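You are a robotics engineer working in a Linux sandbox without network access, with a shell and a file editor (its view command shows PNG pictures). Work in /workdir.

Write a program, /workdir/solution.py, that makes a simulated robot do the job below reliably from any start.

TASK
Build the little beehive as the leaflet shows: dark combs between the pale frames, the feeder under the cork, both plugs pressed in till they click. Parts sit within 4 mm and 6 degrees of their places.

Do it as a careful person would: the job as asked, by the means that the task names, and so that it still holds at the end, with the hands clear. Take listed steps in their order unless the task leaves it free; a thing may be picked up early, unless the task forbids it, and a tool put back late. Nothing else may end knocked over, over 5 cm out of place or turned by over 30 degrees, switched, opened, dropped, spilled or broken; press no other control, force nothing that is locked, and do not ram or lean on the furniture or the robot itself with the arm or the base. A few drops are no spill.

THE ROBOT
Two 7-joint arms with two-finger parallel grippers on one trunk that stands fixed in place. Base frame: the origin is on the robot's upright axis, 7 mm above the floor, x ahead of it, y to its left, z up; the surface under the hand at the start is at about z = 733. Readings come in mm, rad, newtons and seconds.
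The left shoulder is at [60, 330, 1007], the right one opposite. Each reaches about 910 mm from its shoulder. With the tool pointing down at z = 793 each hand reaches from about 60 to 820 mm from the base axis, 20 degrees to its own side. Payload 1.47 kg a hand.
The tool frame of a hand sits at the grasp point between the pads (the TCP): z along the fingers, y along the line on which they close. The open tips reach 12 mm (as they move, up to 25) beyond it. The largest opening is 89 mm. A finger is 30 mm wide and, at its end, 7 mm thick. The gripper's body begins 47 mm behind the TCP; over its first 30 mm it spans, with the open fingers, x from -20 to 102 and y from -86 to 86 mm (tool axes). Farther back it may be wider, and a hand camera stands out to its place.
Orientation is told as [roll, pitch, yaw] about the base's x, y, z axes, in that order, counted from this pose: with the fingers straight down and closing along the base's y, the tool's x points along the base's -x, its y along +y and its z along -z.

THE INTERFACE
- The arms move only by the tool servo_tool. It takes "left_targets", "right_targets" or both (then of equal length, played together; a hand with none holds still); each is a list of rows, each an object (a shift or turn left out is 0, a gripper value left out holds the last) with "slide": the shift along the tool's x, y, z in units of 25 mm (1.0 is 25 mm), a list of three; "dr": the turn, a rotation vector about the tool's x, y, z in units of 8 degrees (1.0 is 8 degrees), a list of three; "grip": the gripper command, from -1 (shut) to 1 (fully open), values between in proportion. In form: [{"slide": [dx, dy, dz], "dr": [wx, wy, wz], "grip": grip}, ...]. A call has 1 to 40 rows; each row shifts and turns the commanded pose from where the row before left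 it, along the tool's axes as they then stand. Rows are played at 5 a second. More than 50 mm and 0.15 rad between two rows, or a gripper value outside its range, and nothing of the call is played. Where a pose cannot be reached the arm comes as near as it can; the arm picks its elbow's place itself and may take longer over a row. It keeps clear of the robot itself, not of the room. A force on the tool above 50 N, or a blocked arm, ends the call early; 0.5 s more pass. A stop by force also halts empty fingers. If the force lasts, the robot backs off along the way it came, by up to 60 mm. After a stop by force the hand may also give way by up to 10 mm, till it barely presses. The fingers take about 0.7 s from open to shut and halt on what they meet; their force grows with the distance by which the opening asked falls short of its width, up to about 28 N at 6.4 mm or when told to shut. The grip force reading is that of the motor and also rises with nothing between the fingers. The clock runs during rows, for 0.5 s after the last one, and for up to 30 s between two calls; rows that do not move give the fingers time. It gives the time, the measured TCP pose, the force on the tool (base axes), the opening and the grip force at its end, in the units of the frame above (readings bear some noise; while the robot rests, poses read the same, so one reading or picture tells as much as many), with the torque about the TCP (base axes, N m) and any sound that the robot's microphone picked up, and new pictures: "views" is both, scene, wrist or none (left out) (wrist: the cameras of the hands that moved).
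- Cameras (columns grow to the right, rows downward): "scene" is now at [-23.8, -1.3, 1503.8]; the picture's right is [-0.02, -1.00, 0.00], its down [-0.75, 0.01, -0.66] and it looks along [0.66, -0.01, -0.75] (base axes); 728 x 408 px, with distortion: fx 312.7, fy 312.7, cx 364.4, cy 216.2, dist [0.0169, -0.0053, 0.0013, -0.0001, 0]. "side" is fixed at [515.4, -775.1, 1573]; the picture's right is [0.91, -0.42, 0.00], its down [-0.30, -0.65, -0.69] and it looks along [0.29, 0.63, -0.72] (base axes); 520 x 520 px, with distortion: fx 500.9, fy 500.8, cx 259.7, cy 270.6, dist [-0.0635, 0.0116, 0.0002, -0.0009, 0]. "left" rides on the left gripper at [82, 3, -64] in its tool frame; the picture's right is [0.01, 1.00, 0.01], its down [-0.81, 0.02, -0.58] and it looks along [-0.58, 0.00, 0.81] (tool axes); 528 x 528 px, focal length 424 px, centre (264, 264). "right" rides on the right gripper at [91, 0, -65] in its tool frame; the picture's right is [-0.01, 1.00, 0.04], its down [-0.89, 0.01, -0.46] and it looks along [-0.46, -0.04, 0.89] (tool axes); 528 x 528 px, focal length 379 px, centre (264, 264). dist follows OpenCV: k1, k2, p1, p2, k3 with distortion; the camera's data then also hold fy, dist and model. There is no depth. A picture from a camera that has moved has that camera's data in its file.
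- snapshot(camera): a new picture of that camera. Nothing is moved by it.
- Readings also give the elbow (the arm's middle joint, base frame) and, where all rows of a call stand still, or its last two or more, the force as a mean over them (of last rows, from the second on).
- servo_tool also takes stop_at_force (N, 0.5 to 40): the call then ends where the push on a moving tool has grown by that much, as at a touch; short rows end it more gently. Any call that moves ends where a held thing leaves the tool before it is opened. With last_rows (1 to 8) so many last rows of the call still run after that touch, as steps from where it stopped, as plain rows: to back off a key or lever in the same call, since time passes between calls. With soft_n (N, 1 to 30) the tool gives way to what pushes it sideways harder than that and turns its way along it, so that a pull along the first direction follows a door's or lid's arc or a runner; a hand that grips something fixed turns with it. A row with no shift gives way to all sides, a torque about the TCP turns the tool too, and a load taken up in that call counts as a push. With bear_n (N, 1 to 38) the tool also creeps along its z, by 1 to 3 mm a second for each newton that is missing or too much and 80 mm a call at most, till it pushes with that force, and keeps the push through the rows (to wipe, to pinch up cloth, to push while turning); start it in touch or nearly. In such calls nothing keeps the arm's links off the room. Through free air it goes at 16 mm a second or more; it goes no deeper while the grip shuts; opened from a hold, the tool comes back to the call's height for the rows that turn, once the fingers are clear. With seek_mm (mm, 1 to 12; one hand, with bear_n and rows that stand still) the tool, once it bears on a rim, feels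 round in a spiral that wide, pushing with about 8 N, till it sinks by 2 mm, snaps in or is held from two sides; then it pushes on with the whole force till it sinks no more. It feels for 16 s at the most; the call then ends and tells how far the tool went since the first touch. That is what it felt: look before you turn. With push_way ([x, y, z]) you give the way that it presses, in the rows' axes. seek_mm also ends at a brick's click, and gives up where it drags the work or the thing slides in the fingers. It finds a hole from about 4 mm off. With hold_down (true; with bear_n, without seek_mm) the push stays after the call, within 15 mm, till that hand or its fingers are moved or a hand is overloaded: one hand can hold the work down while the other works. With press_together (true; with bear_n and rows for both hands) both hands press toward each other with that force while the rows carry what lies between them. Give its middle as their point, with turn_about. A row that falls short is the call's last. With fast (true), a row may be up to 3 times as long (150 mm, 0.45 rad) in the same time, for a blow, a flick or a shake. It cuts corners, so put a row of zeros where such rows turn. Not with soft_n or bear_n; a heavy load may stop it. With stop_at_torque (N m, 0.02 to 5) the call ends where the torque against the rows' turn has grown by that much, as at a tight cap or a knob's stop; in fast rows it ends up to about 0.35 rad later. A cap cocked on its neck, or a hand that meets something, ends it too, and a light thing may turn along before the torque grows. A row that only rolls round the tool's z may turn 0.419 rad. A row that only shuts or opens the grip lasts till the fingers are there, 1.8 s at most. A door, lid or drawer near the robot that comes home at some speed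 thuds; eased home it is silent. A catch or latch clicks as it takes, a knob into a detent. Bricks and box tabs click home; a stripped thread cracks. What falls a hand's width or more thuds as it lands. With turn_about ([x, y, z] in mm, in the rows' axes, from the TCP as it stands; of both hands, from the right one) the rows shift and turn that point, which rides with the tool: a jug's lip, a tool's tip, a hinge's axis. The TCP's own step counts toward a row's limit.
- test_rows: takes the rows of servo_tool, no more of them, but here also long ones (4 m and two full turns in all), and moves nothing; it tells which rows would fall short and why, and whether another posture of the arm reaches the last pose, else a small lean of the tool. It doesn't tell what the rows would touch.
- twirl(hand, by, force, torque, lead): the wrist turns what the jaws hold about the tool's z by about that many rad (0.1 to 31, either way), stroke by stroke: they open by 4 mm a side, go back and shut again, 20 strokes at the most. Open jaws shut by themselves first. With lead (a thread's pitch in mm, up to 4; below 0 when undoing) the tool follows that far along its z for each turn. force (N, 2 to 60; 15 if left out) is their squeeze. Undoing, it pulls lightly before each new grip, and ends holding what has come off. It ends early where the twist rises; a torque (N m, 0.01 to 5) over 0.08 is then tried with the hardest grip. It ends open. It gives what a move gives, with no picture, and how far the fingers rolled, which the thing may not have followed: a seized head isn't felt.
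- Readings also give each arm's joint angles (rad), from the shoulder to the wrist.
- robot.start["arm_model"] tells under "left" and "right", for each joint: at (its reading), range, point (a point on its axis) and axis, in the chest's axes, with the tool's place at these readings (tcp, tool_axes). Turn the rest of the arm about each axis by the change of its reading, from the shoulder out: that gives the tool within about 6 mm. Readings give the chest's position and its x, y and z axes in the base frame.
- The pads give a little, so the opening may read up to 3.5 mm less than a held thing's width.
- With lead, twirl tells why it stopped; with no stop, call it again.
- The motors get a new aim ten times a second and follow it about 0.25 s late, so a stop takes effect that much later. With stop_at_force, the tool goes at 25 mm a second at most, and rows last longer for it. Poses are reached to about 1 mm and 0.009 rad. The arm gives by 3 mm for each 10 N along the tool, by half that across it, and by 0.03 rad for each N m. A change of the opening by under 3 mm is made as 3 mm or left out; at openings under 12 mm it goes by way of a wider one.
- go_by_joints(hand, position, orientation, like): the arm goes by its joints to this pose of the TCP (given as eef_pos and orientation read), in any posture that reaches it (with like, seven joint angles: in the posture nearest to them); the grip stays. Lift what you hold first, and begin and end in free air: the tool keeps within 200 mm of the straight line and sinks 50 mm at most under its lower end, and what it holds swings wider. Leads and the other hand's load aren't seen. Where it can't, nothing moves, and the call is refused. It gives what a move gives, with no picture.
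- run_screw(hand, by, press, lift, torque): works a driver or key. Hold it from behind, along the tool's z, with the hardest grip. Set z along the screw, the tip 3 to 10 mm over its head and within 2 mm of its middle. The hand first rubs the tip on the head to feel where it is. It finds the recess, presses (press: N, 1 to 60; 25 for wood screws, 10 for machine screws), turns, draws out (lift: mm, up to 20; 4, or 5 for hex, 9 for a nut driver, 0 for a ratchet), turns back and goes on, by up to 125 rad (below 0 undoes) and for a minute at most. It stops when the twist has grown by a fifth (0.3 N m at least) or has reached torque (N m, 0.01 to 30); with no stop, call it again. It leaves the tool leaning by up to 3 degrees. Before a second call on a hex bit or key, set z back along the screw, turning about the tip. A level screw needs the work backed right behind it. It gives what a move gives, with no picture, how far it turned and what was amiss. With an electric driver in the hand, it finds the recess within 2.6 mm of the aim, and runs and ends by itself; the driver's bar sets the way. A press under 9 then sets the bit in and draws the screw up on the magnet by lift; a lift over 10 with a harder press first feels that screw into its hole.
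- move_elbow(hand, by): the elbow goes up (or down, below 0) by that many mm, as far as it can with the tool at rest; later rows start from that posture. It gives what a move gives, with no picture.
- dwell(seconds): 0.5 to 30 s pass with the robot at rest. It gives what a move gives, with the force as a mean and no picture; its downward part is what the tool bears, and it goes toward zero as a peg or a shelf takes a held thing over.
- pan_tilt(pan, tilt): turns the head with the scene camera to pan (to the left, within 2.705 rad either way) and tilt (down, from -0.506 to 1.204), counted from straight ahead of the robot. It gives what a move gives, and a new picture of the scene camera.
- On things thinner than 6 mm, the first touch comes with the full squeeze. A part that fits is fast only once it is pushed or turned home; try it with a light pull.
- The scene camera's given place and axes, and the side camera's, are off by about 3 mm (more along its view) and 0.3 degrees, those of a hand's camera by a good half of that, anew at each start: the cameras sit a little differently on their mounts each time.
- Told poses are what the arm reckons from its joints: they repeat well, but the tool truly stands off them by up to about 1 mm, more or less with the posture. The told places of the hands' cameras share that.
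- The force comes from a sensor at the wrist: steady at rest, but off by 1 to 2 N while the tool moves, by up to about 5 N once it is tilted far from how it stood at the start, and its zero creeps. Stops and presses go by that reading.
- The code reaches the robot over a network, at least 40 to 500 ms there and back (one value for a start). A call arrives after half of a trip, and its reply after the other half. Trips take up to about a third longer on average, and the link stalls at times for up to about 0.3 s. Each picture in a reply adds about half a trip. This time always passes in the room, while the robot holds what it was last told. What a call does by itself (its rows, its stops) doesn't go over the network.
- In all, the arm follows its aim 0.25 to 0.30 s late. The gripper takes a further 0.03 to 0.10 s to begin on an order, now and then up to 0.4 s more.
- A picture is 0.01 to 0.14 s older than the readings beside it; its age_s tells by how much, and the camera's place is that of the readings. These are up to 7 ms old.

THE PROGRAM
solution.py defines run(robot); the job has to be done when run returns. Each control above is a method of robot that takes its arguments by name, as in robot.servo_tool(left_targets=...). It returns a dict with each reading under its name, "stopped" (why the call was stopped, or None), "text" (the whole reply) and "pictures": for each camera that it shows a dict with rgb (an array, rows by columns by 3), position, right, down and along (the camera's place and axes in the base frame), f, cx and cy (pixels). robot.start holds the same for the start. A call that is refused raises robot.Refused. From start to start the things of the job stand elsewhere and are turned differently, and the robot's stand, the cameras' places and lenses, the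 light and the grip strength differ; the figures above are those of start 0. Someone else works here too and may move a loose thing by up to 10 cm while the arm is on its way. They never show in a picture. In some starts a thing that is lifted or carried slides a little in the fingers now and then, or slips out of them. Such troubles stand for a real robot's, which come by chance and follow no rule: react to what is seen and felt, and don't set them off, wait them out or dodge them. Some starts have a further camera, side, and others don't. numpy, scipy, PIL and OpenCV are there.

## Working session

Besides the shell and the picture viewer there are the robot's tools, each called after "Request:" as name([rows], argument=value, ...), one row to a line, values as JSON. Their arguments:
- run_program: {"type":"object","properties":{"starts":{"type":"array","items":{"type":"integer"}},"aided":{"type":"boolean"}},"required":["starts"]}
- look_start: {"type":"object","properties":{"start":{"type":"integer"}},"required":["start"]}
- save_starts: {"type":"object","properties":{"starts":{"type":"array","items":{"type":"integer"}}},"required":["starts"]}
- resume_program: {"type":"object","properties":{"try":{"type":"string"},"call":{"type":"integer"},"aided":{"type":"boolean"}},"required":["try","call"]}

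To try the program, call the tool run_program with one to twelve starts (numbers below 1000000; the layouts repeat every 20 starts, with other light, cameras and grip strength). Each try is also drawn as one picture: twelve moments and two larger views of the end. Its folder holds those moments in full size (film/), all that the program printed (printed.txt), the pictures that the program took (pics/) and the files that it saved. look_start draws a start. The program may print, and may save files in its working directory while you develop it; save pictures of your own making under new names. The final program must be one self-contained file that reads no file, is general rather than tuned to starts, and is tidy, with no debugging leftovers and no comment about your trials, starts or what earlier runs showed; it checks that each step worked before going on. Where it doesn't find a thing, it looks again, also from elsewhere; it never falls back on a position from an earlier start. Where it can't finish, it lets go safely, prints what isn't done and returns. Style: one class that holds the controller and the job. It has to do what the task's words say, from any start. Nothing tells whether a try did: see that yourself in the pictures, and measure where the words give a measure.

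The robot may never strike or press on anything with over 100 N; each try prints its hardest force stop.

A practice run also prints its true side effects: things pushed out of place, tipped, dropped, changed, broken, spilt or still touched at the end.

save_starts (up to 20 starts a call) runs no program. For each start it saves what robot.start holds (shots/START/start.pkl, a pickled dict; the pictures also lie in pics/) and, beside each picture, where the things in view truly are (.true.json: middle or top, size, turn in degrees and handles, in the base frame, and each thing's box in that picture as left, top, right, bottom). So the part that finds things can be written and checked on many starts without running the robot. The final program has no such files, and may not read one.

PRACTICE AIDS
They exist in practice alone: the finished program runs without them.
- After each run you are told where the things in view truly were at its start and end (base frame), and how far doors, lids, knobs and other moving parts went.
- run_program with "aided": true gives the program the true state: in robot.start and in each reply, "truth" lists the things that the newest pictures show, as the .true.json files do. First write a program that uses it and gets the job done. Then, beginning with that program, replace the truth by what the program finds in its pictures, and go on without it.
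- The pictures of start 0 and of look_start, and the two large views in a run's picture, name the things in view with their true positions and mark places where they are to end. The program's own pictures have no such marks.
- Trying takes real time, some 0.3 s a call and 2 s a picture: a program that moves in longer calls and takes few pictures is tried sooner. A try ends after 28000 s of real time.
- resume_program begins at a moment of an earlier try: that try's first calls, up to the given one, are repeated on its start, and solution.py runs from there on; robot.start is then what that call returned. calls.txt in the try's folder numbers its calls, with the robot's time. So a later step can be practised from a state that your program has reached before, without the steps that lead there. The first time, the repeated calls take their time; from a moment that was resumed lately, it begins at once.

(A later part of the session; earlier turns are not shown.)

```bash
cd /workdir && cat src/70_handling.py src/80_job.py; cat dev/build.sh; cat dev/trace.py
```

```text
    # ------------------------------------------------------------ taking and setting down

    def take(self, part, pick):
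        """Closes the fingers on a part, checking on the way that it still lies where it did."""
        hand, grip, tool = pick.hand, pick.grip, part.pose @ pick.grip.tool
        self.travel(hand, pick.joints, grip.opening)
        spread = (1, 1, 0, 0, 0, 0.4 * bool(part.form.symmetry))
        for height, step, options in ((40, 20, {}), (0, 4, dict(stop_at_force=6))):
            self.reach(hand, shift(*height * way_out(grip, tool)) @ tool, step, **options)
            result = self.match(part, [self.picture(hand)], part.pose, spread)
            if result.pieces > 30 and (result.quality < 0.3 or apart(result.pose, part.pose)[0] > 3.5):
                raise RuntimeError(f"the {part.name} is no longer where it was")
        self.set_gap(hand, 0)
        if not -4.5 < self.gap(hand) - grip.width < 3:
            raise RuntimeError(f"the fingers missed the {part.name}")
        tool = self.tool(hand)
        along = (inverse(tool) @ result.pose @ grip.tool)[:3, 3] * [1, 0, 1]
        guess = tool @ shift(*along) @ inverse(grip.tool)
        result = self.match(part, [self.picture(hand)], guess, (0.6, 0.6, 0, 0.3, 0.3, 0.3), shift(*tool[:3, 3]))
        self.held = SimpleNamespace(part=part, hand=hand, grip=grip, width=self.gap(hand),
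                                    pose=inverse(tool) @ (result.pose if is_sure(result, 0.1) else guess))

    def watch(self):
        """Measures how the held part sits in the fingers, in which it may have slid down or swung round."""
        held = self.held
        view = self.picture(held.hand)
        closing = view.tool[:2, 1]
        pads = flat(*apply(view.tool, [0, 0, tip_of(held.width) - 8]), np.arctan2(-closing[0], closing[1]))
        results = [self.match(held.part, [view], view.tool @ held.pose, spread, pads) for spread in
                   ((0.2, 0.2, 0, 0.7, 0.7, 0.3), (0.2, 0.2, 6, 1.5, 5, 0.3), (5, 1, 5, 2, 9, 1))]
        result = results[np.argmax([result.quality for result in results] - np.array([0, 0.05, 0.16]))]
        if is_sure(result, 0.05):
            held.pose = inverse(view.tool) @ result.pose
        held.part.pose = view.tool @ held.pose
        return view

    def over(self, goal, height):
        """The tool pose that holds the part at a height over a goal."""
        return shift(z=height) @ goal @ inverse(self.held.pose)

    def lift(self, height):
        hand = self.held.hand
        start = self.aims[hand]
        self.sweep(hand, [shift(z=z) @ start for z in (3, 7, *np.linspace(13, height, int(height / 14) + 1))])
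        self.watch()

    def carry(self, goal):
        """Brings the held part over a goal."""
        held = self.held
        grip = SimpleNamespace(tool=inverse(held.pose), width=held.width, final=held.grip.final)
        put = self.put(held.part, held.hand, grip, goal, self.joints(held.hand))
        if put is None:
            raise RuntimeError(f"the {held.part.name} sits badly in the fingers")
        held.pose = held.pose @ turn(z=-put.yaw)
        path = self.low_path(put.joints)
        if path is None:
            self.travel(held.hand, put.joints)
        elif self.sweep(held.hand, path):
            raise RuntimeError("the arm was stopped on its way")
        self.watch()

    def touch_down(self, goal, short=-3.0):
        """Lowers the held part on a goal till it bears, or to `short` over it. Gives the height that is left."""
        hand = self.held.hand
        self.glide(hand, self.over(goal, short), 1.5, stop_at_force=5)
        return self.tool(hand)[2, 3] - self.over(goal, 0)[2, 3]

    def release(self):
        """Opens the fingers as far as there is room, and draws them up."""
        held, self.held = self.held, None
        tool = self.tool(held.hand)
        held.part.pose = tool @ held.pose
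        gaps = np.arange(held.width + 3.5, held.grip.opening + 0.1)
        free = [gap for gap in gaps if self.room(tool[None], finger_boxes(gap), [held.part])[0] > 1]
        self.set_gap(held.hand, max(free, default=held.width + 3.5 + 6 * (held.part.kind not in FRAMES)))
        self.glide(held.hand, shift(*21 * way_out(held.grip, tool)) @ self.aims[held.hand], 3)
        self.glide(held.hand, shift(z=5) @ self.aims[held.hand] @ shift(z=-35))

    def set_down(self, spot):
        self.carry(spot)
        self.reach(self.held.hand, self.over(spot, 8), 5, stop_at_force=6)
        self.touch_down(spot)
        self.release()

    def aim_at_seat(self):
        """Brings the held part down to just over its seat, checking that the hive still stands there."""
        part, hand = self.held.part, self.held.hand
        base, entry = self.parts[STEPS[part.name][0]], ENTRY[part.kind] * self.scale
        off_wall = part.kind == "slide"
        self.reach(hand, self.over(self.seat(part) @ shift(y=-30 * off_wall), RISE[part.kind]), 10)
        self.reach(hand, self.over(self.seat(part) @ shift(y=-5 * off_wall), entry + 10), 5, stop_at_force=6)
        result = self.match(base, [self.watch()], base.pose, (0.7, 0.7, 0, 0, 0, 0.2))
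        if result.pieces > 60 and result.quality < 0.25:
            raise RuntimeError(f"the {base.name} is no longer where it was")
        if result.pieces > 60 and is_sure(result, 0.3):
            self.shift_part(base, result.pose)

    def insert(self):
        """Lowers the held part into its seat, feeling round for it if it lands on a rim."""
        held, part, hand = self.held, self.held.part, self.held.hand
        entry = ENTRY[part.kind] * self.scale
        for offset in search_pattern(part.kind):
            goal = self.seat(part) @ offset
            short, enough = dict(plug=(3, entry - 3), cork=(4, entry + 3)).get(part.kind, (-3, min(entry - 3.5, 5)))
            if part.kind in FRAMES:
                short, enough = self.hang_height(part, inverse(held.pose), held.width), 9.5
            if part.kind == "slide":
                goals = np.array([goal @ turn(x=lean * DEG) for lean in (1, 2, 3, 4, 5)])
                room = self.room(goals @ inverse(held.pose), finger_boxes(held.width), [part])
                goal = goals[np.argmax(np.minimum(room, 1))]
            self.reach(hand, self.over(goal, entry + 3), 3)
            if self.touch_down(goal, short) < enough:
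                return
            self.glide(hand, self.over(goal, entry + 7), 4)
            self.watch()
        raise RuntimeError(f"the {part.name} did not go into its seat")

    # ------------------------------------------------------------ work with the finger tips

    def touch_top(self, part, pick):
        """Brings the shut fingers down on a part."""
        self.travel(pick.hand, pick.joints, 0)
        tool = part.pose @ pick.grip.tool
        self.reach(pick.hand, shift(z=8) @ tool, 10)
        if not self.glide(pick.hand, shift(z=-12) @ tool, 2, stop_at_force=5):
            raise RuntimeError(f"the fingers missed the {part.name}")

    def press_home(self, part):
        """Presses on a plug that stands in its hole."""
        picks = self.picks(part, part.pose, self.touches(part))
        if not picks:
            raise RuntimeError(f"no hand can press the {part.name}")
        self.touch_top(part, picks[0])
        self.bear(picks[0].hand, 20, hold_down=True)
        self.bear(picks[0].hand, 38, hold_down=True)
        self.glide(picks[0].hand, shift(z=45) @ self.aims[picks[0].hand])

    def draw_near(self, part):
        """Slides a part that no hand can take over the table to where there is more reach and room."""
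        box = bounds(part.form.boxes)[None]
        least = min(8, self.room(part.pose[None], box, [part])[0] - 0.5)
        for pick in self.picks(part, part.pose, self.touches(part))[:8]:
            goals = np.array([shift(far * np.cos(angle), far * np.sin(angle)) @ part.pose
                              for far in range(40, 201, 20) for angle in np.arange(24) * np.pi / 12])
            goals = self.free_places(part, goals, 10)
            stretch = norm(goals[:, :2, 3] - self.arms[pick.hand].shoulder[:2])
            costs = (np.maximum(np.abs(stretch - 540), 110) + 0.2 * norm((goals - part.pose)[:, :2, 3])
                     - self.room(goals, box, [part]))
            for goal in goals[np.argsort(costs)]:
                path = np.array(steps_between(part.pose, goal, 7))
                if (self.room(path, box, [part]).min() > least and self.picks(part, goal, [(pick.hand, pick.grip)])
                        and self.picks(part, path[len(path) // 2], [(pick.hand, pick.grip)])):
                    self.touch_top(part, pick)
                    self.bear(pick.hand, 10, [self.aims[pick.hand]] * 4
                              + list(path @ inverse(part.pose) @ self.aims[pick.hand]))
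                    self.glide(pick.hand, shift(z=45) @ self.aims[pick.hand])
                    part.pose = goal
                    return
        raise RuntimeError(f"no hand can get at the {part.name}")
    # ------------------------------------------------------------ the job

    def bring_floor(self):
        """Slides the floor by a cleat to where both hands reach it."""
        floor = self.parts["floor"]
        self.locate(floor)
        stops = self.way_to_site()
        if not stops:
            return True
        ways = [(pick.cost + put.cost + norm(pick.joints - put.joints), pick)
                for pick in self.picks(floor, floor.pose, self.grips(floor))
                if (put := self.put(floor, pick.hand, pick.grip, stops[-1]))]
        if not ways:
            raise RuntimeError("no hand can slide the floor")
        self.take(floor, min(ways, key=lambda item: item[0])[1])
        for stop in stops:
            self.glide(self.held.hand, self.over(stop, 0.5), 8)
        self.release()
        return False

    def is_seated(self, part):
        """Looks whether a part sits in its seat."""
        views = self.look_at(part, 2 + bool(self.setbacks))
        base = self.parts[STEPS[part.name][0]]
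        if not self.track(base, views, 0.2) and part.kind != "roof":
            self.locate(base)
        result = self.measure(part, views, self.seat(part), 1.5)
        if is_sure(result):
            part.pose = result.pose
        return is_sure(result) and self.is_at_seat(part)

    def is_at_seat(self, part):
        seat, rest = self.seat(part), self.at_rest(part, part.pose)
        return (rest is not None and apart(rest, seat)[0] < 3.4
                and abs(wrap(part.form.symmetry * (yaw_of(rest) - yaw_of(seat)))) < 0.1)

    def add(self, part):
        """One go at bringing a part to its seat. Tells whether it sits there now."""
        self.locate(part)
        if self.setbacks:
            self.locate(self.parts[STEPS[part.name][0]])
        if part.kind not in PLUGS and self.is_at_seat(part) and self.is_seated(part):
            return True
        if part.kind not in PLUGS or not self.is_in_hole(part):
            pick, spot = self.plan(part)
            if pick is None:
                self.draw_near(part)
                return False
            self.take(part, pick)
            self.lift(RISE[part.kind])
            if spot is not None:
                self.set_down(spot)
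                return False
            self.carry(self.seat(part))
            self.aim_at_seat()
            self.clicked = False
            self.insert()
            if part.kind in PLUGS:
                self.bear(pick.hand, 22, hold_down=True)
            self.release()
        if part.kind in PLUGS:
            self.press_home(part)
        if not self.is_seated(part):
            raise RuntimeError(f"the {part.name} does not sit in its seat")
        if part.kind in PLUGS and not self.clicked and self.setbacks < 2:
            raise RuntimeError(f"the {part.name} did not click")
        return True

    def is_in_hole(self, part):
        x, y, z = (part.pose - self.seat(part))[:3, 3]
        return np.hypot(x, y) < 4 and z < ENTRY[part.kind] * self.scale - 2

    def put_aside(self):
        """Sets the held part on a free place, or else on what is under it."""
        held = self.held
        self.glide(held.hand, shift(z=25) @ self.tool(held.hand), 5)
        with contextlib.suppress(RuntimeError, LookupError):
            for spot in self.spots(held.part, np.eye(4)):
                if self.put(held.part, held.hand, held.grip, spot):
                    self.set_down(spot)
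                    break
        if self.held:
            self.glide(held.hand, shift(z=-300) @ self.tool(held.hand), 4, stop_at_force=4)
            self.release()

    def back_off(self):
        """After a setback: lets go of what is held, and lifts the hand clear."""
        hand = self.busy
        if self.held:
            self.put_aside()
        elif hand and self.clearance(hand, self.joints(hand), self.gap(hand))[0] < 25:
            tool = self.tool(hand)
            self.set_gap(hand, min(self.gap(hand) + 4, 89))
            self.glide(hand, shift(*45 * unit(Z * (abs(tool[2, 1]) < 0.5) - 0.3 * tool[:3, 2])) @ tool, 8)

    def report(self, setback):
        print("Setback:", setback)
        self.setbacks += 1

    def persist(self, step, tries):
        self.setbacks = 0
        for _ in range(tries):
            try:
                if self.setbacks:
                    self.back_off()
                if step():
                    return True
            except (RuntimeError, LookupError, self.robot.Refused) as setback:
                self.report(setback)
        return False

    def stand_clear(self):
        self.back_off()
        if self.busy:
            self.park(self.busy)
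        return True

    def build(self):
        if self.persist(lambda: self.take_stock(self.survey()) is None, 2):
            self.persist(self.bring_floor, 4)
            for name in STEPS:
                if not self.persist(functools.partial(self.add, self.parts[name]), 10):
                    break
                self.built.append(name)
        self.persist(self.stand_clear, 4)
        missing = [name for name in STEPS if name not in self.built]
        print("Not in place: " + ", ".join(missing) if missing else "The hive is built.")


def run(robot):
    HiveBuilder(robot).build()
#!/bin/sh
cd /workdir && cat src/[1-8]*.py > solution.py
[ -n "$1" ] && cat "$@" >> solution.py
python3 -c "import ast;ast.parse(open('/workdir/solution.py').read())"


# ================= DEV TRACE
import pickle, time, traceback
np.set_printoptions(precision=1, suppress=True, linewidth=220)
KIND={'hive floor':'floor','yellow hive body':'body','pale wax frame':'pale','dark comb frame':'dark','green feeder':'feeder','crown board':'crown','blue entrance slide':'slide','zinc hive roof':'roof','cork bung':'cork','red cell plug':'plug'}
def six(M): return np.r_[M[:3,3], rotvec(M)/DEG]
class Spy:
    def __init__(s, robot, owner): s.r=robot; s.o=owner; s.start=robot.start; s.Refused=robot.Refused
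    def __getattr__(s, name):
        f=getattr(s.r,name); o=s.o
        def g(**kw):
            o.calls+=1
            try: r=f(**kw)
            except s.Refused as e: o.calls-=1; o.log('REFUSED',name,e); raise
            if name=='snapshot': o.truth=r.get('truth'); return r
            h=kw.get('hand') or ('left' if 'left_targets' in kw else 'right')
            extra={k:v for k,v in r.items() if k not in s.start and 'mean' not in k and 'joints allow' not in k and 'stopped in' not in k}
            rows=kw.get(h+'_targets',[]); d=np.sum([x.get('slide',[0,0,0]) for x in rows],0)*25 if rows else ''
            dq=np.abs(np.array(r[h+'_joint angles'])-kw['like']).max() if 'like' in kw else 0
            o.line=('   .',name[0]+h[0],d,*[f'{k[:4]}{v:g}' for k,v in kw.items() if isinstance(v,(int,float))],'at',np.array(r[h+'_eef_pos']),'F',np.array(r[h+'_ft_force']),'g',r[h+'_finger_gap'],f'DQ {dq:.2f}' if dq>.15 else '',(r['stopped'] or '').split(';')[0].split(': ')[-1].replace('the force on the tool changed by as much as was asked','TOUCH'),extra or '')
            return r
        return g
class Traced(HiveBuilder):
    def __init__(s, robot):
        s.calls=0; s.f=open('log.txt','w'); s.vs=[]; s.ms=[]; s.truth=None; s.states=[]
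        super().__init__(Spy(robot,s))
    def log(s,*a): print(s.calls,*['['+' '.join(f'{y+0:g}' for y in x.round(1))+']' if isinstance(x,np.ndarray) else x for x in a if not (isinstance(x,str) and not x)],file=s.f,flush=True)
    def note(s,reply,hand,aim):
        s.reading=reply; s.log(*s.line,*(('off',np.r_[s.tool(hand)[:3,3]-aim[:3,3],apart(aim,s.tool(hand))[1]/DEG]) if aim is not None else ())); return super().note(reply,hand,aim)
    def picture(s,hand):
        v=super().picture(hand); v.id=len(s.vs); v.truth=s.truth
        s.vs.append(dict(hand=hand,stated=v.stated,pose=v.pose,f=v.f,centre=v.centre,fingers=v.fingers,truth=s.truth,call=s.calls)); return v
    def match(s,part,views,guess,spread,pivot=None):
        r=super().match(part,views,guess,spread,pivot)
        mid=bounds(part.form.boxes).mean(0); c=apply(r.pose,mid); ts=[t for t in views[-1].truth or [] if KIND.get(t['name'])==part.kind]; e=''
        if ts: t=min(ts,key=lambda t:norm(c-t['centre'])); e=f"err {' '.join(f'{y:.1f}' for y in c-t['centre'])} tilt {tilt_of(r.pose)/DEG:.1f}/{t['tilt']}"
        P=shift(*apply(guess,mid)) if pivot is None else pivot
        s.log(f'  m{len(s.ms)}',part.name,'held' if pivot is not None else '',f'v{views[0].id}+{len(views)-1} q {r.quality:.2f} w {r.weakest:.2f} n {r.pieces:.0f} d',six(inverse(P)@r.pose@inverse(guess)@P),e,'' if is_sure(r) else 'UNSURE')
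        s.ms.append(dict(name=part.name,views=[v.id for v in views],guess=guess,spread=spread,pivot=pivot,pose=r.pose,q=r.quality,w=r.weakest,n=r.pieces,poses={p.name:p.pose for p in s.others()}))
        return r
    def state(s): return {**{k:getattr(s,k) for k in ('table','scale','mounts','mount_errors','table_edge','busy')},'built':list(s.built),'poses':{p.name:p.pose for p in s.others()},'call':s.calls,'reading':{k:v for k,v in s.reading.items() if k!='pictures'},'arms':s.arms}
    def add(s,part): s.states.append(s.state()); return super().add(part)
    def is_seated(s,part,*a):
        r=super().is_seated(part,*a); s.log('SEAT',part.name,r,six(inverse(s.seat(part))@part.pose)); return r
    def watch(s,*a):
        b=s.held.pose; r=super().watch(*a); P=shift(z=16); d=six(inverse(P)@s.held.pose@inverse(b)@P)
        if norm(d)>2.5 or b is s.held.pose: s.log('BLIND' if b is s.held.pose else 'SLID',s.held.part.name,d)
        return r
    def take(s,part,pick):
        s.log('TAKE',part.name,pick.hand,f'cost {pick.cost:.1f} lean {180-tilt_of(part.pose@pick.grip.tool)/DEG:.0f} width {pick.grip.width:.1f}','t',s.reading['time']); return super().take(part,pick)
    def touch_down(s,*a,**k):
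        r=super().touch_down(*a,**k); s.log(f' DOWN {s.held.part.name} left {r:.1f}'); return r
    def report(s,e):
        s.log('SETBACK',e); return super().report(e)
    def low_path(s,goal):
        t=time.time(); p=super().low_path(goal); h=s.held.hand
        s.pred=p and follow(s.arms[h],s.joints(h),p)[-1]
        s.log(' PATH',*((len(p),f'top {max(x[2,3] for x in p)-max(p[0][2,3],p[-1][2,3]):.0f}',f'dq {abs(s.pred-goal).max():.2f}') if p else ('NOPATH',)),f'{time.time()-t:.1f}s'); return p
    def carry(s,goal):
        super().carry(goal)
        if s.pred is not None: s.log(' PRED',(s.joints(s.held.hand)-s.pred)*10)
    def dump(s): pickle.dump(dict(vs=s.vs,ms=s.ms,states=s.states+[s.state()]),open('trace.pkl','wb'))
def run(robot):
    b=Traced(robot); t0=time.time()
    try: b.build()
    except Exception: print(traceback.format_exc()[-600:]); b.log(traceback.format_exc())
    b.dump(); print(f"t {b.reading['time']:.0f} real {time.time()-t0:.0f} calls {b.calls} pics {len(b.vs)}")
```

```bash
cd /workdir && cat src/40_vision.py src/45_cloud.py; cat dev/c3.py dev/D.py dev/L.py dev/ed.py dev/sm.sh dev/drops.py dev/mkstock.py
```

```text
# ---------------------------------------------------------------- pictures

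def make_view(picture):
    """A picture as brightness and two colour contrasts, on a log scale, with its camera's stated pose."""
    stated = shift(*picture["position"])
    axes = np.transpose([picture["right"], picture["down"], picture["along"]])
    stated[:3, :3] = Rotation.from_matrix(axes).as_matrix()
    mix = np.float32([[1 / 3, 1 / 3, 1 / 3], [1.4, -1.4, 0], [0.5, 0.5, -1]])
    image = cv2.GaussianBlur(np.log(picture["rgb"] + np.float32(20)) @ mix.T, (0, 0), 0.6)
    return SimpleNamespace(image=image, stated=stated, pose=stated, f=picture["f"], edges=None,
                           centre=np.array([picture["cx"], picture["cy"]]) - 0.5)


def project(view, points):
    """Pixels of points given in the camera's axes."""
    return points[..., :2] / np.maximum(points[..., 2:], 1.0) * view.f + view.centre


def in_picture(view, pixels, border=4):
    return ((pixels > border) & (pixels < np.array(view.image.shape[1::-1]) - border)).all(axis=-1)


def sample(view, pixels):
    return cv2.remap(view.image, np.float32(pixels), None, cv2.INTER_CUBIC, borderMode=cv2.BORDER_REPLICATE)


def colours_at(views, points):
    """The middling colour of each point over the views that show it."""
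    pixels = [project(view, apply(inverse(view.pose), points)) for view in views]
    colours = np.array([sample(view, where[None])[0] for view, where in zip(views, pixels)])
    seen = np.array([in_picture(view, where) & unhidden(view.pose[:3, 3], points, [view.fingers])
                     for view, where in zip(views, pixels)])
    return np.ma.median(np.ma.array(colours, mask=np.repeat(~seen[..., None], 3, axis=2)), axis=0).filled(np.nan)


def visible_edges(view, form, to_camera, solids):
    """The pieces of a shape's edges and outlines that the camera can see."""
    edges = edges_from(form, np.linalg.inv(to_camera)[:3, 3])
    edges = edges[in_picture(view, project(view, apply(to_camera, edges[:, :3])))]
    return edges[unhidden(view.pose[:3, 3], apply(view.pose @ to_camera, edges[:, :3]), solids)]


def trace(view, edges, to_camera):
    """For edge pieces: their pixels, their extents and normals in the picture, and how far they
    move along the normal for a change of each entry of the matrix to_camera."""
    points = apply(to_camera, edges[:, :3])
    pixels = project(view, points)
    along = project(view, apply(to_camera, edges[:, :3] + edges[:, 3:])) - pixels
    length = norm(along)[:, None] + 1e-9
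    normals = along[:, ::-1] * [1, -1] / length
    pull = np.c_[normals * view.f, -np.sum(normals * (pixels - view.centre), axis=1)] / points[:, 2:]
    slopes = pull[:, :, None] * np.c_[edges[:, :3], np.ones(len(edges))][:, None, :]
    return pixels, along * np.minimum(1, 10 / length), normals, slopes.reshape(-1, 12)


def edge_peaks(view, pixels, along, normals, reach):
    """Edges across each piece, in half pixels out to `reach`: their strengths (0 to 1) and exact offsets."""
    steps = np.arange(-2 * reach - 2, 2 * reach + 3, dtype=np.float32) / 2
    across = np.float32(pixels[:, None] + normals[:, None] * steps[:, None])
    colours = sum(sample(view, across + np.float32(share * along[:, None])) for share in (-0.375, -0.125, 0.125, 0.375))
    slope = norm(colours[:, 2:] - colours[:, :-2]) / 4
    before, here, after = slope[:, :-2], slope[:, 1:-1], slope[:, 2:]
    strengths = np.where((here > before) & (here >= after), here ** 2 / (here ** 2 + 0.035 ** 2), 0)
    offsets = steps[2:-2] + 0.25 * (after - before) / np.maximum(2 * here - before - after, 1e-6)
    return strengths, offsets


def best_shift(strengths, slopes, reach):
    """Searches at random, ever more finely, for the parameters that put most pieces on edges."""
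    random = np.random.default_rng(0)
    chosen = random.permutation(len(slopes))[:500]
    strengths, slopes = strengths[chosen], np.float32(slopes[chosen])
    count = slopes.shape[1]
    guesses = np.vstack([np.zeros(count), random.normal(size=(1500, count)) * random.uniform(0.2, 1.4, (1500, 1))])
    for blur in np.geomspace(max(reach / 8, 1.2), 0.8, 5):
        soft = strengths
        for k in range(int(5 * blur)):
            soft = np.maximum(soft, cv2.dilate(soft, np.ones((1, 3))) * np.float32(np.exp(-(2 * k + 1) / (8 * blur ** 2))))
        columns = np.clip(2 * (np.float32(guesses) @ slopes.T + reach) + 0.5, 0, 4 * reach).astype(np.int32)
        scores = soft[np.arange(len(soft)), columns].mean(axis=1) - 0.004 * norm(guesses) ** 2
        best = guesses[np.argsort(-scores)[:25]]
        spread = np.linalg.cholesky(np.linalg.inv(2 * count * slopes.T @ slopes / len(slopes) / blur ** 2 + 8 * np.eye(count)))
        guesses = np.vstack([best, np.repeat(best, 30, axis=0) + random.normal(size=(750, count)) @ spread.T])
    return best[0]


def fit(sights, place, count, reaches=(60, 8, 3, 3)):
    """Fits `count` parameters, each in units of its expected spread, to the edges in pictures.

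    A sight is a view, a shape and the solids that may hide it; place(parameters) gives each
    sight's matrix from shape to camera. The result's quality is the share of the pieces that lie on
    edges; weakest is that share for the direction of change that the edges bear out least.
    """
    values = np.zeros(count)
    for reach in reaches:
        matrices = np.array(place(values))
        changes = np.stack([np.array(place(values + 1e-3 * one)) - matrices for one in np.eye(count)], axis=-1)
        traces = []
        for index, ((view, form, solids), matrix) in enumerate(zip(sights, matrices)):
            edges = visible_edges(view, form, matrix, solids)
            if len(edges):
                *where, slopes = trace(view, edges, matrix)
                traces.append((index, view, where, slopes @ changes[index, :3].reshape(12, count) * 1e3))
        if not traces:
            return SimpleNamespace(values=values, pieces=0.0, quality=0.0, weakest=0.0)
        slopes = np.vstack([item[3] for item in traces])
        reach = int(min(reach, 3 + 2.2 * np.percentile(norm(slopes), 90)))
        strengths, offsets = np.hstack([edge_peaks(view, *where, reach) for _, view, where, _ in traces])
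        sizes = np.minimum(1, np.concatenate([norm(item[2][1]) for item in traces]) / 1.5)
        strengths = strengths * np.float32(sizes[:, None])
        searched = reach > 3 and count <= 8
        step = best_shift(strengths, slopes, reach) if searched else np.zeros(count)
        rows = np.arange(len(slopes))
        for width in np.geomspace(1 if searched else reach / 3, 0.5, 6):
            misses = offsets - (slopes @ step)[:, None]
            merits = strengths / (1 + (misses / (2 * width)) ** 2) ** 2
            nearest = merits.argmax(axis=1)
            weights, misses = merits[rows, nearest], misses[rows, nearest]
            normal = slopes.T @ (slopes * weights[:, None]) + np.eye(count)
            step = step + np.linalg.solve(normal, slopes.T @ (weights * misses) - values - step)
        values = values + step
    ideal = slopes.T @ (slopes * sizes[:, None]) + np.eye(count)
    return SimpleNamespace(values=values, pieces=sizes.sum(), quality=weights.sum() / (sizes.sum() + 8),
                           weakest=np.linalg.eigvals(np.linalg.solve(ideal, normal)).real.min())


def is_sure(result, weakest=0.2):
    return result.quality > 0.36 and result.weakest > weakest


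# ---------------------------------------------------------------- maps of the table

# Poses of the left hand that show its half of the table: x, y, z, heading and lean.
SURVEY = ((520, 300, 1040, -110, -5), (600, 60, 1040, -60, 0), (450, 150, 1200, 0, 30), (660, 110, 1210, 0, 32),
          (680, 400, 1210, 0, 32), (700, 300, 1040, 0, 60), (620, 420, 1040, 80, 0), (430, 480, 1200, 10, 30))
CELL = 4.0
GRID = np.stack(np.meshgrid(100 + CELL * np.arange(288), -800 + CELL * np.arange(400), indexing="ij"), axis=-1)


def picture_edges(view):
    """A picture's edge pixels: their mask, their strengths, and rays through each and through the next along it."""
    if view.edges is None:
        dx, dy = (cv2.Scharr(view.image, cv2.CV_32F, k, 1 - k) / 32 for k in (1, 0))
        mask = cv2.Canny(np.int16(2000 * dx), np.int16(2000 * dy), 30, 70, L2gradient=True) > 0
        double = np.sum((dx + 1j * dy) ** 2, axis=2)
        power, angles = np.abs(double[mask]), np.angle(ndimage.gaussian_filter(double, 1.5)[mask]) / 2
        pixels = np.argwhere(mask)[:, ::-1] - view.centre
        rays = np.insert([pixels, pixels + np.c_[-np.sin(angles), np.cos(angles)]], 2, view.f, axis=2)
        view.edges = SimpleNamespace(mask=mask, strengths=power / (power + 0.035 ** 2), rays=rays)
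    return view.edges


def edge_map(views, height):
    """The pictures' edges cast on a level plane, as complex numbers with twice their direction."""
    total, seen = 0, 0.7
    for view in views:
        edges = picture_edges(view)
        rays = edges.rays @ view.pose[:3, :3].T
        eye = view.pose[:3, 3]
        start, end = (eye[:2] - GRID[0, 0] + rays[..., :2] * (height - eye[2]) / np.minimum(rays[..., 2:], -1)) / CELL
        piece = (end - start) @ [1, 1j]
        cells = np.round(start).astype(int)
        inside = ((cells >= 0) & (cells < GRID.shape[:2])).all(axis=1)
        field = np.zeros(GRID.shape[:2], np.complex64)
        np.add.at(field, tuple(cells[inside].T), (edges.strengths * piece ** 2 / np.abs(piece))[inside])
        field = cv2.GaussianBlur(field.view(np.float32).reshape(GRID.shape), (0, 0), 0.9) @ np.complex64([1, 1j])
        total = total + field / np.maximum(np.abs(field), 0.3)
        coarse = apply(inverse(view.pose), np.insert(GRID[::4, ::4], 2, height, axis=2))
        seen = seen + in_picture(view, project(view, coarse))
    return total / np.kron(seen, np.ones((4, 4)))


def likely_places(maps, edges, yaws):
    """Where level edge pieces match the edge maps: rows of x, y, yaw and score, the best first.

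    maps(height) gives the Fourier transform of the edge map at a height over the table.
    """
    edges = edges[np.abs(edges[:, 5]) < 0.3 * norm(edges[:, 3:])]
    levels = 3 * np.round(edges[:, 2] / 3)
    pieces = edges[:, 3] + 1j * edges[:, 4]
    weights = pieces ** 2 / np.abs(pieces) / np.abs(pieces).sum()
    found = []
    for yaw in yaws:
        cells = np.round(apply(turn(z=yaw), edges[:, :3])[:, :2] / CELL).astype(int)
        product = 0
        for level in np.unique(levels):
            template = np.zeros(GRID.shape[:2], np.complex64)
            np.add.at(template, tuple(cells[levels == level].T), weights[levels == level] * np.exp(2j * yaw))
            product = product + maps(level) * np.conj(fft.fft2(template))
        scores = np.float32(fft.ifft2(product).real)
        peaks = (scores == cv2.dilate(scores, np.ones((5, 5)))) & (scores >= 0.3 * scores.max())
        found.append(np.c_[GRID[peaks], np.full(peaks.sum(), yaw), scores[peaks]])
    found = np.vstack(found)
    return found[np.argsort(-found[:, 3])[:20000]]


def edges_from_above(form, rest):
    """The pieces of a resting shape that a view from above shows, in the axes of the table."""
    edges = edges_from(form, apply(inverse(rest), [0, 0, 600]))
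    return np.c_[apply(rest, edges[:, :3]), edges[:, 3:] @ rest[:3, :3].T]

# ---------------------------------------------------------------- edges in space, for things that have fallen

def edges_in_space(views, heights):
    """The edges on which several views agree, at these heights: rows of a point and a direction."""
    fields, found = [], []
    for view in views:
        edges = picture_edges(view)
        planes = np.zeros_like(view.image)
        planes[edges.mask] = unit(np.cross(*edges.rays)) @ view.pose[:3, :3].T
        far, nearest = ndimage.distance_transform_edt(~edges.mask, return_indices=True)
        fields.append(planes[tuple(nearest)] * np.float32(np.exp(-far ** 2 / 5))[..., None])
    for view, own in zip(views, fields):
        eye, rays = view.pose[:3, 3], unit(view.edges.rays[0]) @ view.pose[:3, :3].T
        chosen = np.flatnonzero(rays[:, 2] < -0.3)[::3]
        rays = rays[chosen]
        depths = np.float32((heights - eye[2]) / rays[:, 2:])
        # An edge's direction lies in the plane through its ray, so it is a complex number there.
        basis = np.complex64(np.cross(own[view.edges.mask][chosen], rays) + 1j * rays)
        support = total = double = 0
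        for other, field in zip(views, fields):
            if other is not view:
                back = inverse(other.pose)
                points = np.float32(apply(back, eye)) + depths[..., None] * np.float32(rays @ back[:3, :3].T)[:, None]
                planes = cv2.remap(field, np.float32(project(other, points)), None, cv2.INTER_NEAREST)
                across = np.einsum("nhk,nk->nh", planes, basis) ** 2
                support = support + np.einsum("nhk,nhk->nh", planes, planes)
                total, double = total + np.abs(across), double + across
        scores = support - 25 * (total - np.abs(double))
        best = np.arange(len(rays)), scores.argmax(axis=1)
        directions = (basis * np.exp(-0.5j * np.angle(double[best]))[:, None]).imag
        found.append(np.c_[eye + depths[best][:, None] * rays, directions][scores[best] > 2])
    return np.vstack(found)


def main_axes(ways, weights, way, random):
    """Square axes, one of them near `way`, along which many edges run; and which edges do."""
    across = np.abs(ways @ way) < 0.15
    if across.sum() < 8:
        return None, None
    support = (np.abs(ways[across] @ ways[across].T) > 0.99) @ weights[across] * random.uniform(0.5, 1, across.sum())
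    axes = Rotation.align_vectors([way, ways[across][support.argmax()]], np.eye(3)[:2])[0].as_matrix()
    along = np.abs(ways @ axes).max(axis=1) > 0.98
    return Rotation.align_vectors(ways[along], np.round(ways[along] @ axes), weights[along])[0], along


def poses_on_edges(edges, form):
    """Poses, the best first, in which a shape made of boxes accounts for many of the edges in space."""
    def labelled(points, ways):
        return np.c_[points, 1000 * np.abs(ways).argmax(axis=1)]

    random, tree = np.random.default_rng(0), KDTree(edges[:, :3])
    model = KDTree(labelled(form.edges[:, :3], form.edges[:, 3:]))
    lengths = sum(1.0 * (tree.query(edges[:, :3] + k * edges[:, 3:])[0] < 1.5 + abs(k) / 20) for k in range(-20, 21, 4))
    found = []
    for seed in random.choice(edges, 60, p=lengths ** 5 / np.sum(lengths ** 5)) if len(edges) else ():
        near = norm(edges[:, :3] - seed[:3]) < 0.75 * norm(np.ptp(bounds(form.boxes), axis=0))
        axes, along = main_axes(edges[near, 3:], lengths[near] ** 2, seed[3:], random)
        if axes is None:
            continue
        points, ways = np.hsplit(edges[near][along], 2)
        some, starts = random.choice(len(points), 80), []
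        for rotation in (axes * Rotation.create_group("O")).as_rotvec():
            local = labelled(*apply(turn(*-rotation), [points[some], ways[some]]))
            votes = (local[:, None] - model.data)[local[:, 3:] == model.data[:, 3]]
            _, first, counts = np.unique(votes // 6 @ [1, 1e3, 1e6, 0], return_index=True, return_counts=True)
            votes = votes[first[np.argsort(-counts)[:6]]]
            scores = np.sum(1 / (1 + (model.query(local - votes[:, None])[0] / 5) ** 2), axis=1)
            starts.append((scores.max(), turn(*rotation) @ shift(*votes[scores.argmax(), :3])))
        for _, pose in sorted(starts, key=lambda start: -start[0])[:4]:
            for width in (5, 5, 4, 4, 3, 3, 3):
                far, index = model.query(labelled(apply(inverse(pose), points), ways @ pose[:3, :3]))
                weights = 1 / (1 + (far / width) ** 2) ** 2
                pairs = np.array([points, form.edges[index, :3]])
                middles = np.average(pairs, axis=1, weights=weights)
                rotation = Rotation.align_vectors(*pairs - middles[:, None], weights)[0].as_rotvec()
                pose = shift(*middles[0]) @ turn(*rotation) @ shift(*-middles[1])
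            found.append((np.sum(np.sqrt(np.bincount(index, weights ** 2))), pose))
    poses = []
    for _, pose in sorted(found, key=lambda item: -item[0]):
        if all(norm(apply(pose - other, [(0, 0, 0), (0, 0, 60)])).max() > 8 for other in poses):
            poses.append(pose)
    return poses


from D import *
all_=list(drops())
for n in map(int,sys.argv[1:]):
    r,k,st,c,t=all_[n]; B=r.builder(k); vs=[r.view(i) for i in st['views']]; p=B.add_part(st['drop'],st['at']); p.lost=True; t0=time.time()
    f=f'/tmp/sight{n}.pkl'
    if not os.path.exists(f): pickle.dump([x for x in B.sightings(p,vs) if B.has_room(p,x.pose)],open(f,'wb'))
    rs=pickle.load(open(f,'rb')); t1=time.time()
    mid=lambda x:apply(x.pose,bounds(p.form.boxes).mean(0))
    hit=[i for i,x in enumerate(rs) if norm(mid(x)-t['centre'])<20]
    s=f"{n} {st['drop']} t{t['tilt']} z{t['centre'][2]-B.table:.0f} {t1-t0:.0f}s n{len(rs)}"
    if hit:
        x=rs[hit[0]]; p.pose=x.pose; p.lost=False
        if p.kind=='slide': B.find_teeth(p,vs)
        pick,spot=B.plan(p)
        s+=f" #{hit[0]} q{x.quality:.2f} w{x.weakest:.2f} e{norm(mid(x)-t['centre']):.0f} t{tilt_of(p.pose)/DEG:.0f} plan {time.time()-t1:.0f}s "+(f"{pick.hand[0]} w{pick.grip.width:.0f} c{pick.cost:.1f} "+('direct' if spot is None else f'{spot[:2,3].round()} t{tilt_of(spot)/DEG:.0f}') if pick else f'NONE {len(B.picks(p,p.pose,B.grips(p)))} at {mid(x)[:2].round()}')
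    elif rs: s+=f" MISS q{rs[0].quality:.2f} w{rs[0].weakest:.2f}"
    print(s,flush=True)
from L import *
def drops(pat='025'):
    for d in sorted(glob.glob(f'/workdir/runs/{pat}_start*')):
        r=Run(d.split('/')[-1]); 
        for k,st in enumerate(r.states):
            if 'drop' in st:
                kind=st['drop'].split()[0]; c=apply(st['at'],bounds(SHAPES[kind].boxes).mean(0))
                tr={tuple(t['centre']):t for i in st['views'] for t in r.vs[i]['truth'] if KIND.get(t['name'])==kind}
                old=[np.array(t['centre']) for i in range(max(0,st['views'][0]-40),st['views'][0]) for t in r.vs[i]['truth'] if KIND.get(t['name'])==kind]
                ts=sorted(tr.values(),key=lambda t:(min(norm(o-t['centre']) for o in old)<1.5)*200+norm(c-t['centre']))
                yield r,k,st,c,(ts[0] if ts else None)
if __name__=='__main__':
    for n,(r,k,st,c,t) in enumerate(drops()):
        print(n,r.d.split('start')[-1],st['drop'],(c-[0,0,st['table']]).round().astype(int).tolist(),*(('moved',round(norm((c-t['centre'])[:2])),'z',round(t['centre'][2]-st['table']),'tilt',t['tilt']) if t else ()),end=' | ')
    print(t)
import os; os.environ['OMP_NUM_THREADS']=os.environ['OPENBLAS_NUM_THREADS']='1'
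import sys,glob,pickle,time,functools
sys.path.insert(0,'/workdir/dev')
_src=''.join(open(f).read() for f in sorted(glob.glob('/workdir/src/[1-8]*.py'))); open('/tmp/all.py','w').write(_src); exec(compile(_src,'/tmp/all.py','exec'))
from mont import mont
np.set_printoptions(precision=2,suppress=True,linewidth=200)
cv2.setNumThreads(1)
KIND={'hive floor':'floor','yellow hive body':'body','pale wax frame':'pale','dark comb frame':'dark','green feeder':'feeder','crown board':'crown','blue entrance slide':'slide','zinc hive roof':'roof','cork bung':'cork','red cell plug':'plug'}
def scaled(s): return np.diag([s,s,s,1.])
def mview(p):
    v=make_view(p); v.rgb=p['rgb']; return v
def survey(s):
    st,out=pickle.load(open(glob.glob(f'/workdir/runs/00[89]_start{s}/survey.pkl')[0],'rb'))
    vs=[]
    for c,r in out[:-1]:
        v=mview(r['pictures'][c]); v.hand=c; vs.append(v)
    tr={}
    for c,r in out:
        for t in r['truth']:
            if t['name'] in KIND: tr[(t['name'],tuple(np.round(np.array(t['centre'])/1)))]=t
    return st,vs,list(tr.values())
def draw(v,items,k=2,im=None):
    if im is None:
        im=cv2.resize(v.rgb[:,:,::-1],None,fx=k,fy=k,interpolation=cv2.INTER_CUBIC); im=(255*(im/255.)**.75).astype(np.uint8)
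    for form,M,solids in items:
        C=inverse(v.pose)@M; e=visible_edges(v,form,C,solids)
        for p in project(v,apply(C,e[:,:3])): cv2.circle(im,tuple(np.round(((p+.5)*k-.5)*16).astype(int)),14,(255,255,0),-1,cv2.LINE_AA,4)
    return im
P12=pickle.load(open('/workdir/dev/meas.pkl','rb'))
def v12(name,run='006'):
    p=pickle.load(open(f'/workdir/runs/{run}_start12/{name}.pkl','rb')); v=mview(p); st=p['state']
    h='L' if norm(p['position']-st['left_eef_pos'])<norm(p['position']-st['right_eef_pos']) else 'R'
    v.pose=v.stated@twist([P12[h+c] for c in 'xyz']+[P12[h+c]*DEG for c in 'abc']); v.hand=dict(L='left',R='right')[h]; v.state=st; v.truth=p['truth']
    v.tool=shift(*st[v.hand+'_eef_pos']); v.tool[:3,:3]=Rotation.from_euler('xyz',st[v.hand+'_orientation']).as_matrix(); v.tool=v.tool@TOOL_DOWN
    return v
def p12(c): return flat(P12[c+'x'],P12[c+'y'],P12['z'],P12.get(c+'a',0)*DEG)
def tune(name,obs,rng=4,absax=(0,1)):
    """obs: (view, form, M, solids). scans each distinct coordinate."""
    E=[];S=[];O=[];J=[]; R=int(rng*3)+3
    for v,f,M,sol in obs:
        C=inverse(v.pose)@M; e=visible_edges(v,f,C,sol)
        if len(e)<3: continue
        *w,sl=trace(v,e,C); s,o=edge_peaks(v,*w,R); E.append(e);S.append(s*np.minimum(1,norm(w[1])/6)[:,None]);O.append(o);J.append(sl.reshape(-1,3,4)[:,:,3]@C[:3,:3])
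    E,S,O,J=map(np.vstack,(E,S,O,J)); straight=(abs(E[:,3:])>1e-6).sum(1)==1
    groups=[]
    if len(f.profile):
        r=norm(E[:,:2])
        for val in np.unique(r.round(2)): groups.append(('r',val,(abs(r-val)<.01)*(J[:,:2]*E[:,:2]).sum(1)/r))
    for a in range(3):
        if len(f.profile) and a<2: continue
        c=(abs(E[:,a]) if a in absax else E[:,a]).round(2); ok=(straight|(a==2))&(abs(E[:,3+a])<1e-6)
        for val in np.unique(c[ok]):
            m=ok&(c==val)
            if m.sum()>25: groups.append(('xyz'[a],val,m*J[:,a]*(np.sign(E[:,a]) if a in absax else 1)))
    d=np.zeros(len(groups)); q=d.copy(); G=np.array([g[2] for g in groups]); ds=np.arange(-rng,rng+.01,.1)
    for it in range(3):
        for k in range(len(G)):
            m=G[k]!=0; base=(d@G-d[k]*G[k])[m]; Sm,Om=S[m],O[m]
            sc=[(Sm/(1+(Om-(base+x*G[k][m])[:,None])**2)**2).max(1).mean()-.002*abs(x) for x in ds]; d[k]=ds[np.argmax(sc)]; q[k]=max(sc)
    print(name,'; '.join(f'{g[0]} {g[1]}->{g[1]+x:.1f} ({qq:.2f})' for g,x,qq in zip(groups,d,q)))
def refit(views,form,M,sig,solids=(),**kw):
    sig=np.array(sig,float); sig[3:]*=DEG; c=shift(*bounds(form.boxes).mean(0))
    pose=lambda x: M@c@twist(x*sig)@inverse(c)
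    r=fit([(v,form,list(solids)) for v in views],lambda x:[inverse(v.pose)@pose(x) for v in views],6,**kw)
    return pose(r.values),r
def offline(s):
    st,vs,tr=survey(s); B=HiveBuilder(SimpleNamespace(start=st))
    for h in HANDS: B.mounts[h]=inverse(B.tool(h))@make_view(st['pictures'][h]).pose
    for v in vs: v.fingers=(v.pose@inverse(B.mounts[v.hand]),finger_boxes(89)+[[-1.5],[1.5]]); v.tool=v.fingers[0]
    return B,vs,tr
def terr(B,p,tr):
    c=apply(p.pose,bounds(p.form.boxes).mean(0)); ts=[t for t in tr if KIND.get(t['name'])==p.kind]
    if not ts: return c.round(0)
    t=min(ts,key=lambda t:norm(c-t['centre'])); n=p.form.symmetry
    return np.r_[c-t['centre'],wrap((yaw_of(p.pose)-t['yaw']*DEG)*n)/DEG/max(n,1)].round(1)
def calibrated(s):
    B,vs,tr=offline(s); B.table,B.scale,B.mount_errors,poses=pickle.load(open(f'/tmp/cal{s}.pkl','rb'))
    for k,p in poses.items(): B.add_part(k,p)
    for v in vs: v.pose=v.stated@B.mount_errors[v.hand]
    return B,vs,tr
def cropat(v,P,items,k=3,size=(300,300)):
    return cv2.getRectSubPix(draw(v,items,k),size,tuple(k*project(v,apply(inverse(v.pose),P))))
def stock(s):
    st,B=pickle.load(open(f'/workdir/dev/stock/{s}.pkl','rb')); b=HiveBuilder(SimpleNamespace(start=st)); b.__dict__.update(B)
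    for p in list(b.parts.values()):
        if p.kind!='leaflet': b.add_part(p.name,p.pose)
    return b
def plan_image(B,extra=(),k=.3):
    im=np.full((int(1000*k),int(1500*k),3),255,np.uint8); px=lambda P:np.int32(np.c_[750-P[:,1],1150-P[:,0]]*k)
    cv2.polylines(im,[px(B.table_edge)],True,(0,160,0))
    for M,bx,c in [(p.pose,p.form.boxes,(90,90,90)) for p in B.others()]+list(extra):
        for b in bx: cv2.polylines(im,[cv2.convexHull(px(apply(M,list(itertools.product(*b.T)))).copy())],True,c)
    return im
def rundir(tag): return sorted(glob.glob(f'/workdir/runs/*start{tag}') if str(tag).isdigit() else glob.glob(f'/workdir/runs/{tag}'))[-1]
class Run:
    def __init__(s,tag):
        s.d=rundir(tag); s.__dict__.update(pickle.load(open(s.d+'/trace.pkl','rb')))
        s.files=sorted(glob.glob(s.d+'/pics/*.png'),key=lambda f:int(f.split('/')[-1].split('_')[0])); s.files=[f for f in s.files if '/000_' not in f][-len(s.vs):]
    def view(s,i):
        d=s.vs[i]; P=d['stated']; v=mview(dict(rgb=cv2.imread(s.files[i])[:,:,::-1],position=P[:3,3],right=P[:3,0],down=P[:3,1],along=P[:3,2],f=d['f'],cx=264,cy=264)); v.__dict__.update(d); v.id=i; v.tool=v.fingers[0]
        v.pose=v.stated@s.states[-1]['mount_errors'][v.hand] if i<16 else d['pose']; return v
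    def builder(s,k=-1,poses=None):
        st=s.states[k]; b=HiveBuilder.__new__(HiveBuilder); b.__dict__.update(st); b.parts={}; b.held=None; b.setbacks=0; b.random=np.random.default_rng(0)
        for n,p in (poses or st['poses']).items(): b.add_part(n,p)
        return b
    def redo(s,k,spread=None,guess=None):
        m=s.ms[k]; b=s.builder(poses=m['poses']); p=b.parts.get(m['name']) or b.add_part(m['name'])
        return b.match(p,[s.view(i) for i in m['views']],m['guess'] if guess is None else guess,spread or m['spread'],m['pivot'])
    def show(s,k,zoom=1,pose=None):
        m=s.ms[k]; b=s.builder(poses=m['poses']); p=b.parts.get(m['name']) or b.add_part(m['name']); ims=[]
        for i in m['views'][:4]:
            v=s.view(i); im=draw(v,[(p.form,m['pose'] if pose is None else pose,[(o.pose,o.form.boxes) for o in b.others(p)]+[v.fingers])],zoom); cv2.putText(im,f"m{k} v{i} {m['name']} {m['q']:.2f}",(4,16),0,.55,(255,255,255),2); ims.append(im)
        return ims
def six(M): return np.r_[M[:3,3], rotvec(M)/DEG]
import glob
def sub(a,b,n=1):
    hits=[(f,open(f).read()) for f in sorted(glob.glob('/workdir/src/*.py'))+['/workdir/dev/trace.py']]
    c=sum(s.count(a) for f,s in hits)
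    assert c==n,(c,a)
    for f,s in hits:
        if a in s: open(f,'w').write(s.replace(a,b))
def func(name,new):
    """replace a def (method or function) in src by name"""
    import re
    done=0
    for f in sorted(glob.glob('/workdir/src/*.py')):
        L=open(f).read().split('\n')
        for i,l in enumerate(L):
            m=re.match(r'( {0,4})def '+name+r'\(',l)
            if m:
                ind=len(m.group(1)); j=i+1
                while j<len(L) and (not L[j].strip() or len(L[j])-len(L[j].lstrip())>ind): j+=1
                while not L[j-1].strip(): j-=1
                new_l=new.strip('\n').split('\n') if new.strip() else []
                L[i:j+(0 if new_l else 1)]=new_l; open(f,'w').write('\n'.join(L)); done+=1; break
    assert done==1,(name,done)
#!/bin/sh
for d in /workdir/runs/$1*; do echo "== $(basename $d): $(grep -E 'SLID|BLIND|SETBACK|SEAT.*False|REFUSED|DOWN' $d/log.txt | sed -E 's/^[0-9]+ +DOWN (.).*left /\1/; s/RuntimeError: //' | cut -c1-70 | tr '\n' ';')"; done


class Dropper(Traced):
    def go(s):
        rnd=np.random.default_rng(int(abs(s.reading['left_eef_pos'][0])*10)); s.drops=[]
        s.take_stock(s.survey()); s.persist(s.bring_floor,4)
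        for name in STEPS:
            p=s.parts[name]
            if name=='roof': break
            if name in('body',) or (p.kind in FRAMES and rnd.random()<.3):
                if s.persist(functools.partial(s.add,p),3): s.built.append(name)
                elif name=='body': return
                continue
            if name=='crown':
                p.keep=p.pose; continue
            def one():
                s.locate(p); goal=s.seat(p) if p.kind not in PLUGS else s.parts['body'].pose@shift(0,0,135)
                ways=[k for k in s.picks(p,p.pose,s.grips(p))[:20] if s.put(p,k.hand,k.grip,goal)]
                s.take(p,ways[0]); s.lift(RISE[p.kind]); h=s.held
                put=s.put(p,h.hand,SimpleNamespace(tool=inverse(h.pose),width=h.width),goal,s.joints(h.hand)); path=s.low_path(put.joints)
                n=int(rnd.uniform(0.05,1 if p.kind in FRAMES else .8)*len(path)); path=(path+[path[-1]]*3)[:n+2][:40]
                ch=inverse([s.aims[h.hand],*path[:-1]])@path
                rows=[dict(slide=(c[:3,3]/25).tolist(),dr=(rotvec(c)/(8*DEG)).tolist()) for c in ch]; rows[-2]['grip']=(h.width+6)/44.5-1
                s.held=None; s.servo(h.hand,rows,path[-1]); at=s.tool(h.hand)@h.pose; p.pose=None
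                s.glide(h.hand,shift(z=40)@s.aims[h.hand])
                vs=s.look(h.hand,np.array([[*at[:2,3],s.table+40]]),380,6)
                s.states.append(s.state()); s.states[-1].update(drop=name,at=at,views=[v.id for v in vs]); return True
            try: s.persist(one,1)
            except Exception as e: s.log(traceback.format_exc())
            if s.held: s.back_off()
def run(robot):
    b=Dropper(robot)
    try: b.go()
    except Exception: print(traceback.format_exc()[-600:])
    b.dump()
from L import *
for s in map(int,sys.argv[1:]):
    B,vs,tr=offline(s); t0=time.time(); miss=B.take_stock(vs)
    L=inverse(B.parts['rack'].pose)@B.parts['leaflet'].pose
    print(s,miss,L[:2,3].round(),round(yaw_of(L)/DEG),*[f'!! {p.name} {terr(B,p,tr)}' for p in B.others() if p.kind in KIND.values() and abs(terr(B,p,tr)).max()>2.5],round(time.time()-t0),end=' | ')
    st={k:v for k,v in B.robot.start.items() if k!='pictures'}
    pickle.dump((st,{k:getattr(B,k) for k in ('table','scale','mounts','mount_errors','parts','table_edge')}),open(f'stock/{s%20}.pkl','wb'))
```

```bash
cd /workdir/dev && (python3 mkstock.py 40 41 42 43 44 45 46 47 48 49 > /tmp/mk1.txt 2>&1 & python3 mkstock.py 50 51 52 53 54 55 56 57 58 59 > /tmp/mk2.txt 2>&1; wait); cat /tmp/mk1.txt /tmp/mk2.txt; cd .. && sh dev/build.sh dev/trace.py
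```

```text
40 None [ 427. -293.] -89 16 | 41 None [ 383. -294.] -91 18 | 42 None [ 448. -289.] -95 16 | 43 None [ 408. -280.] -90 15 | 44 None [ 401. -285.] -89 15 | 45 None [ 372. -290.] -91 15 | 46 None [ 384. -279.] -87 17 | 47 None [ 426. -304.] -92 16 | 48 None [ 347. -281.] -90 15 | 49 None [ 394. -286.] -91 14 | 50 None [ 399. -293.] -88 15 | 51 None [ 444. -301.] -91 14 | 52 None [ 369. -304.] -90 14 | 53 None [ 341. -260.] -93 15 | 54 None [ 481. -286.] -94 15 | 55 None [ 386. -294.] -90 14 | 56 None [ 371. -286.] -89 15 | 57 None [ 465. -291.] -93 14 | 58 None [ 437. -287.] -88 14 | 59 None [ 381. -301.] -91 15 | 
```

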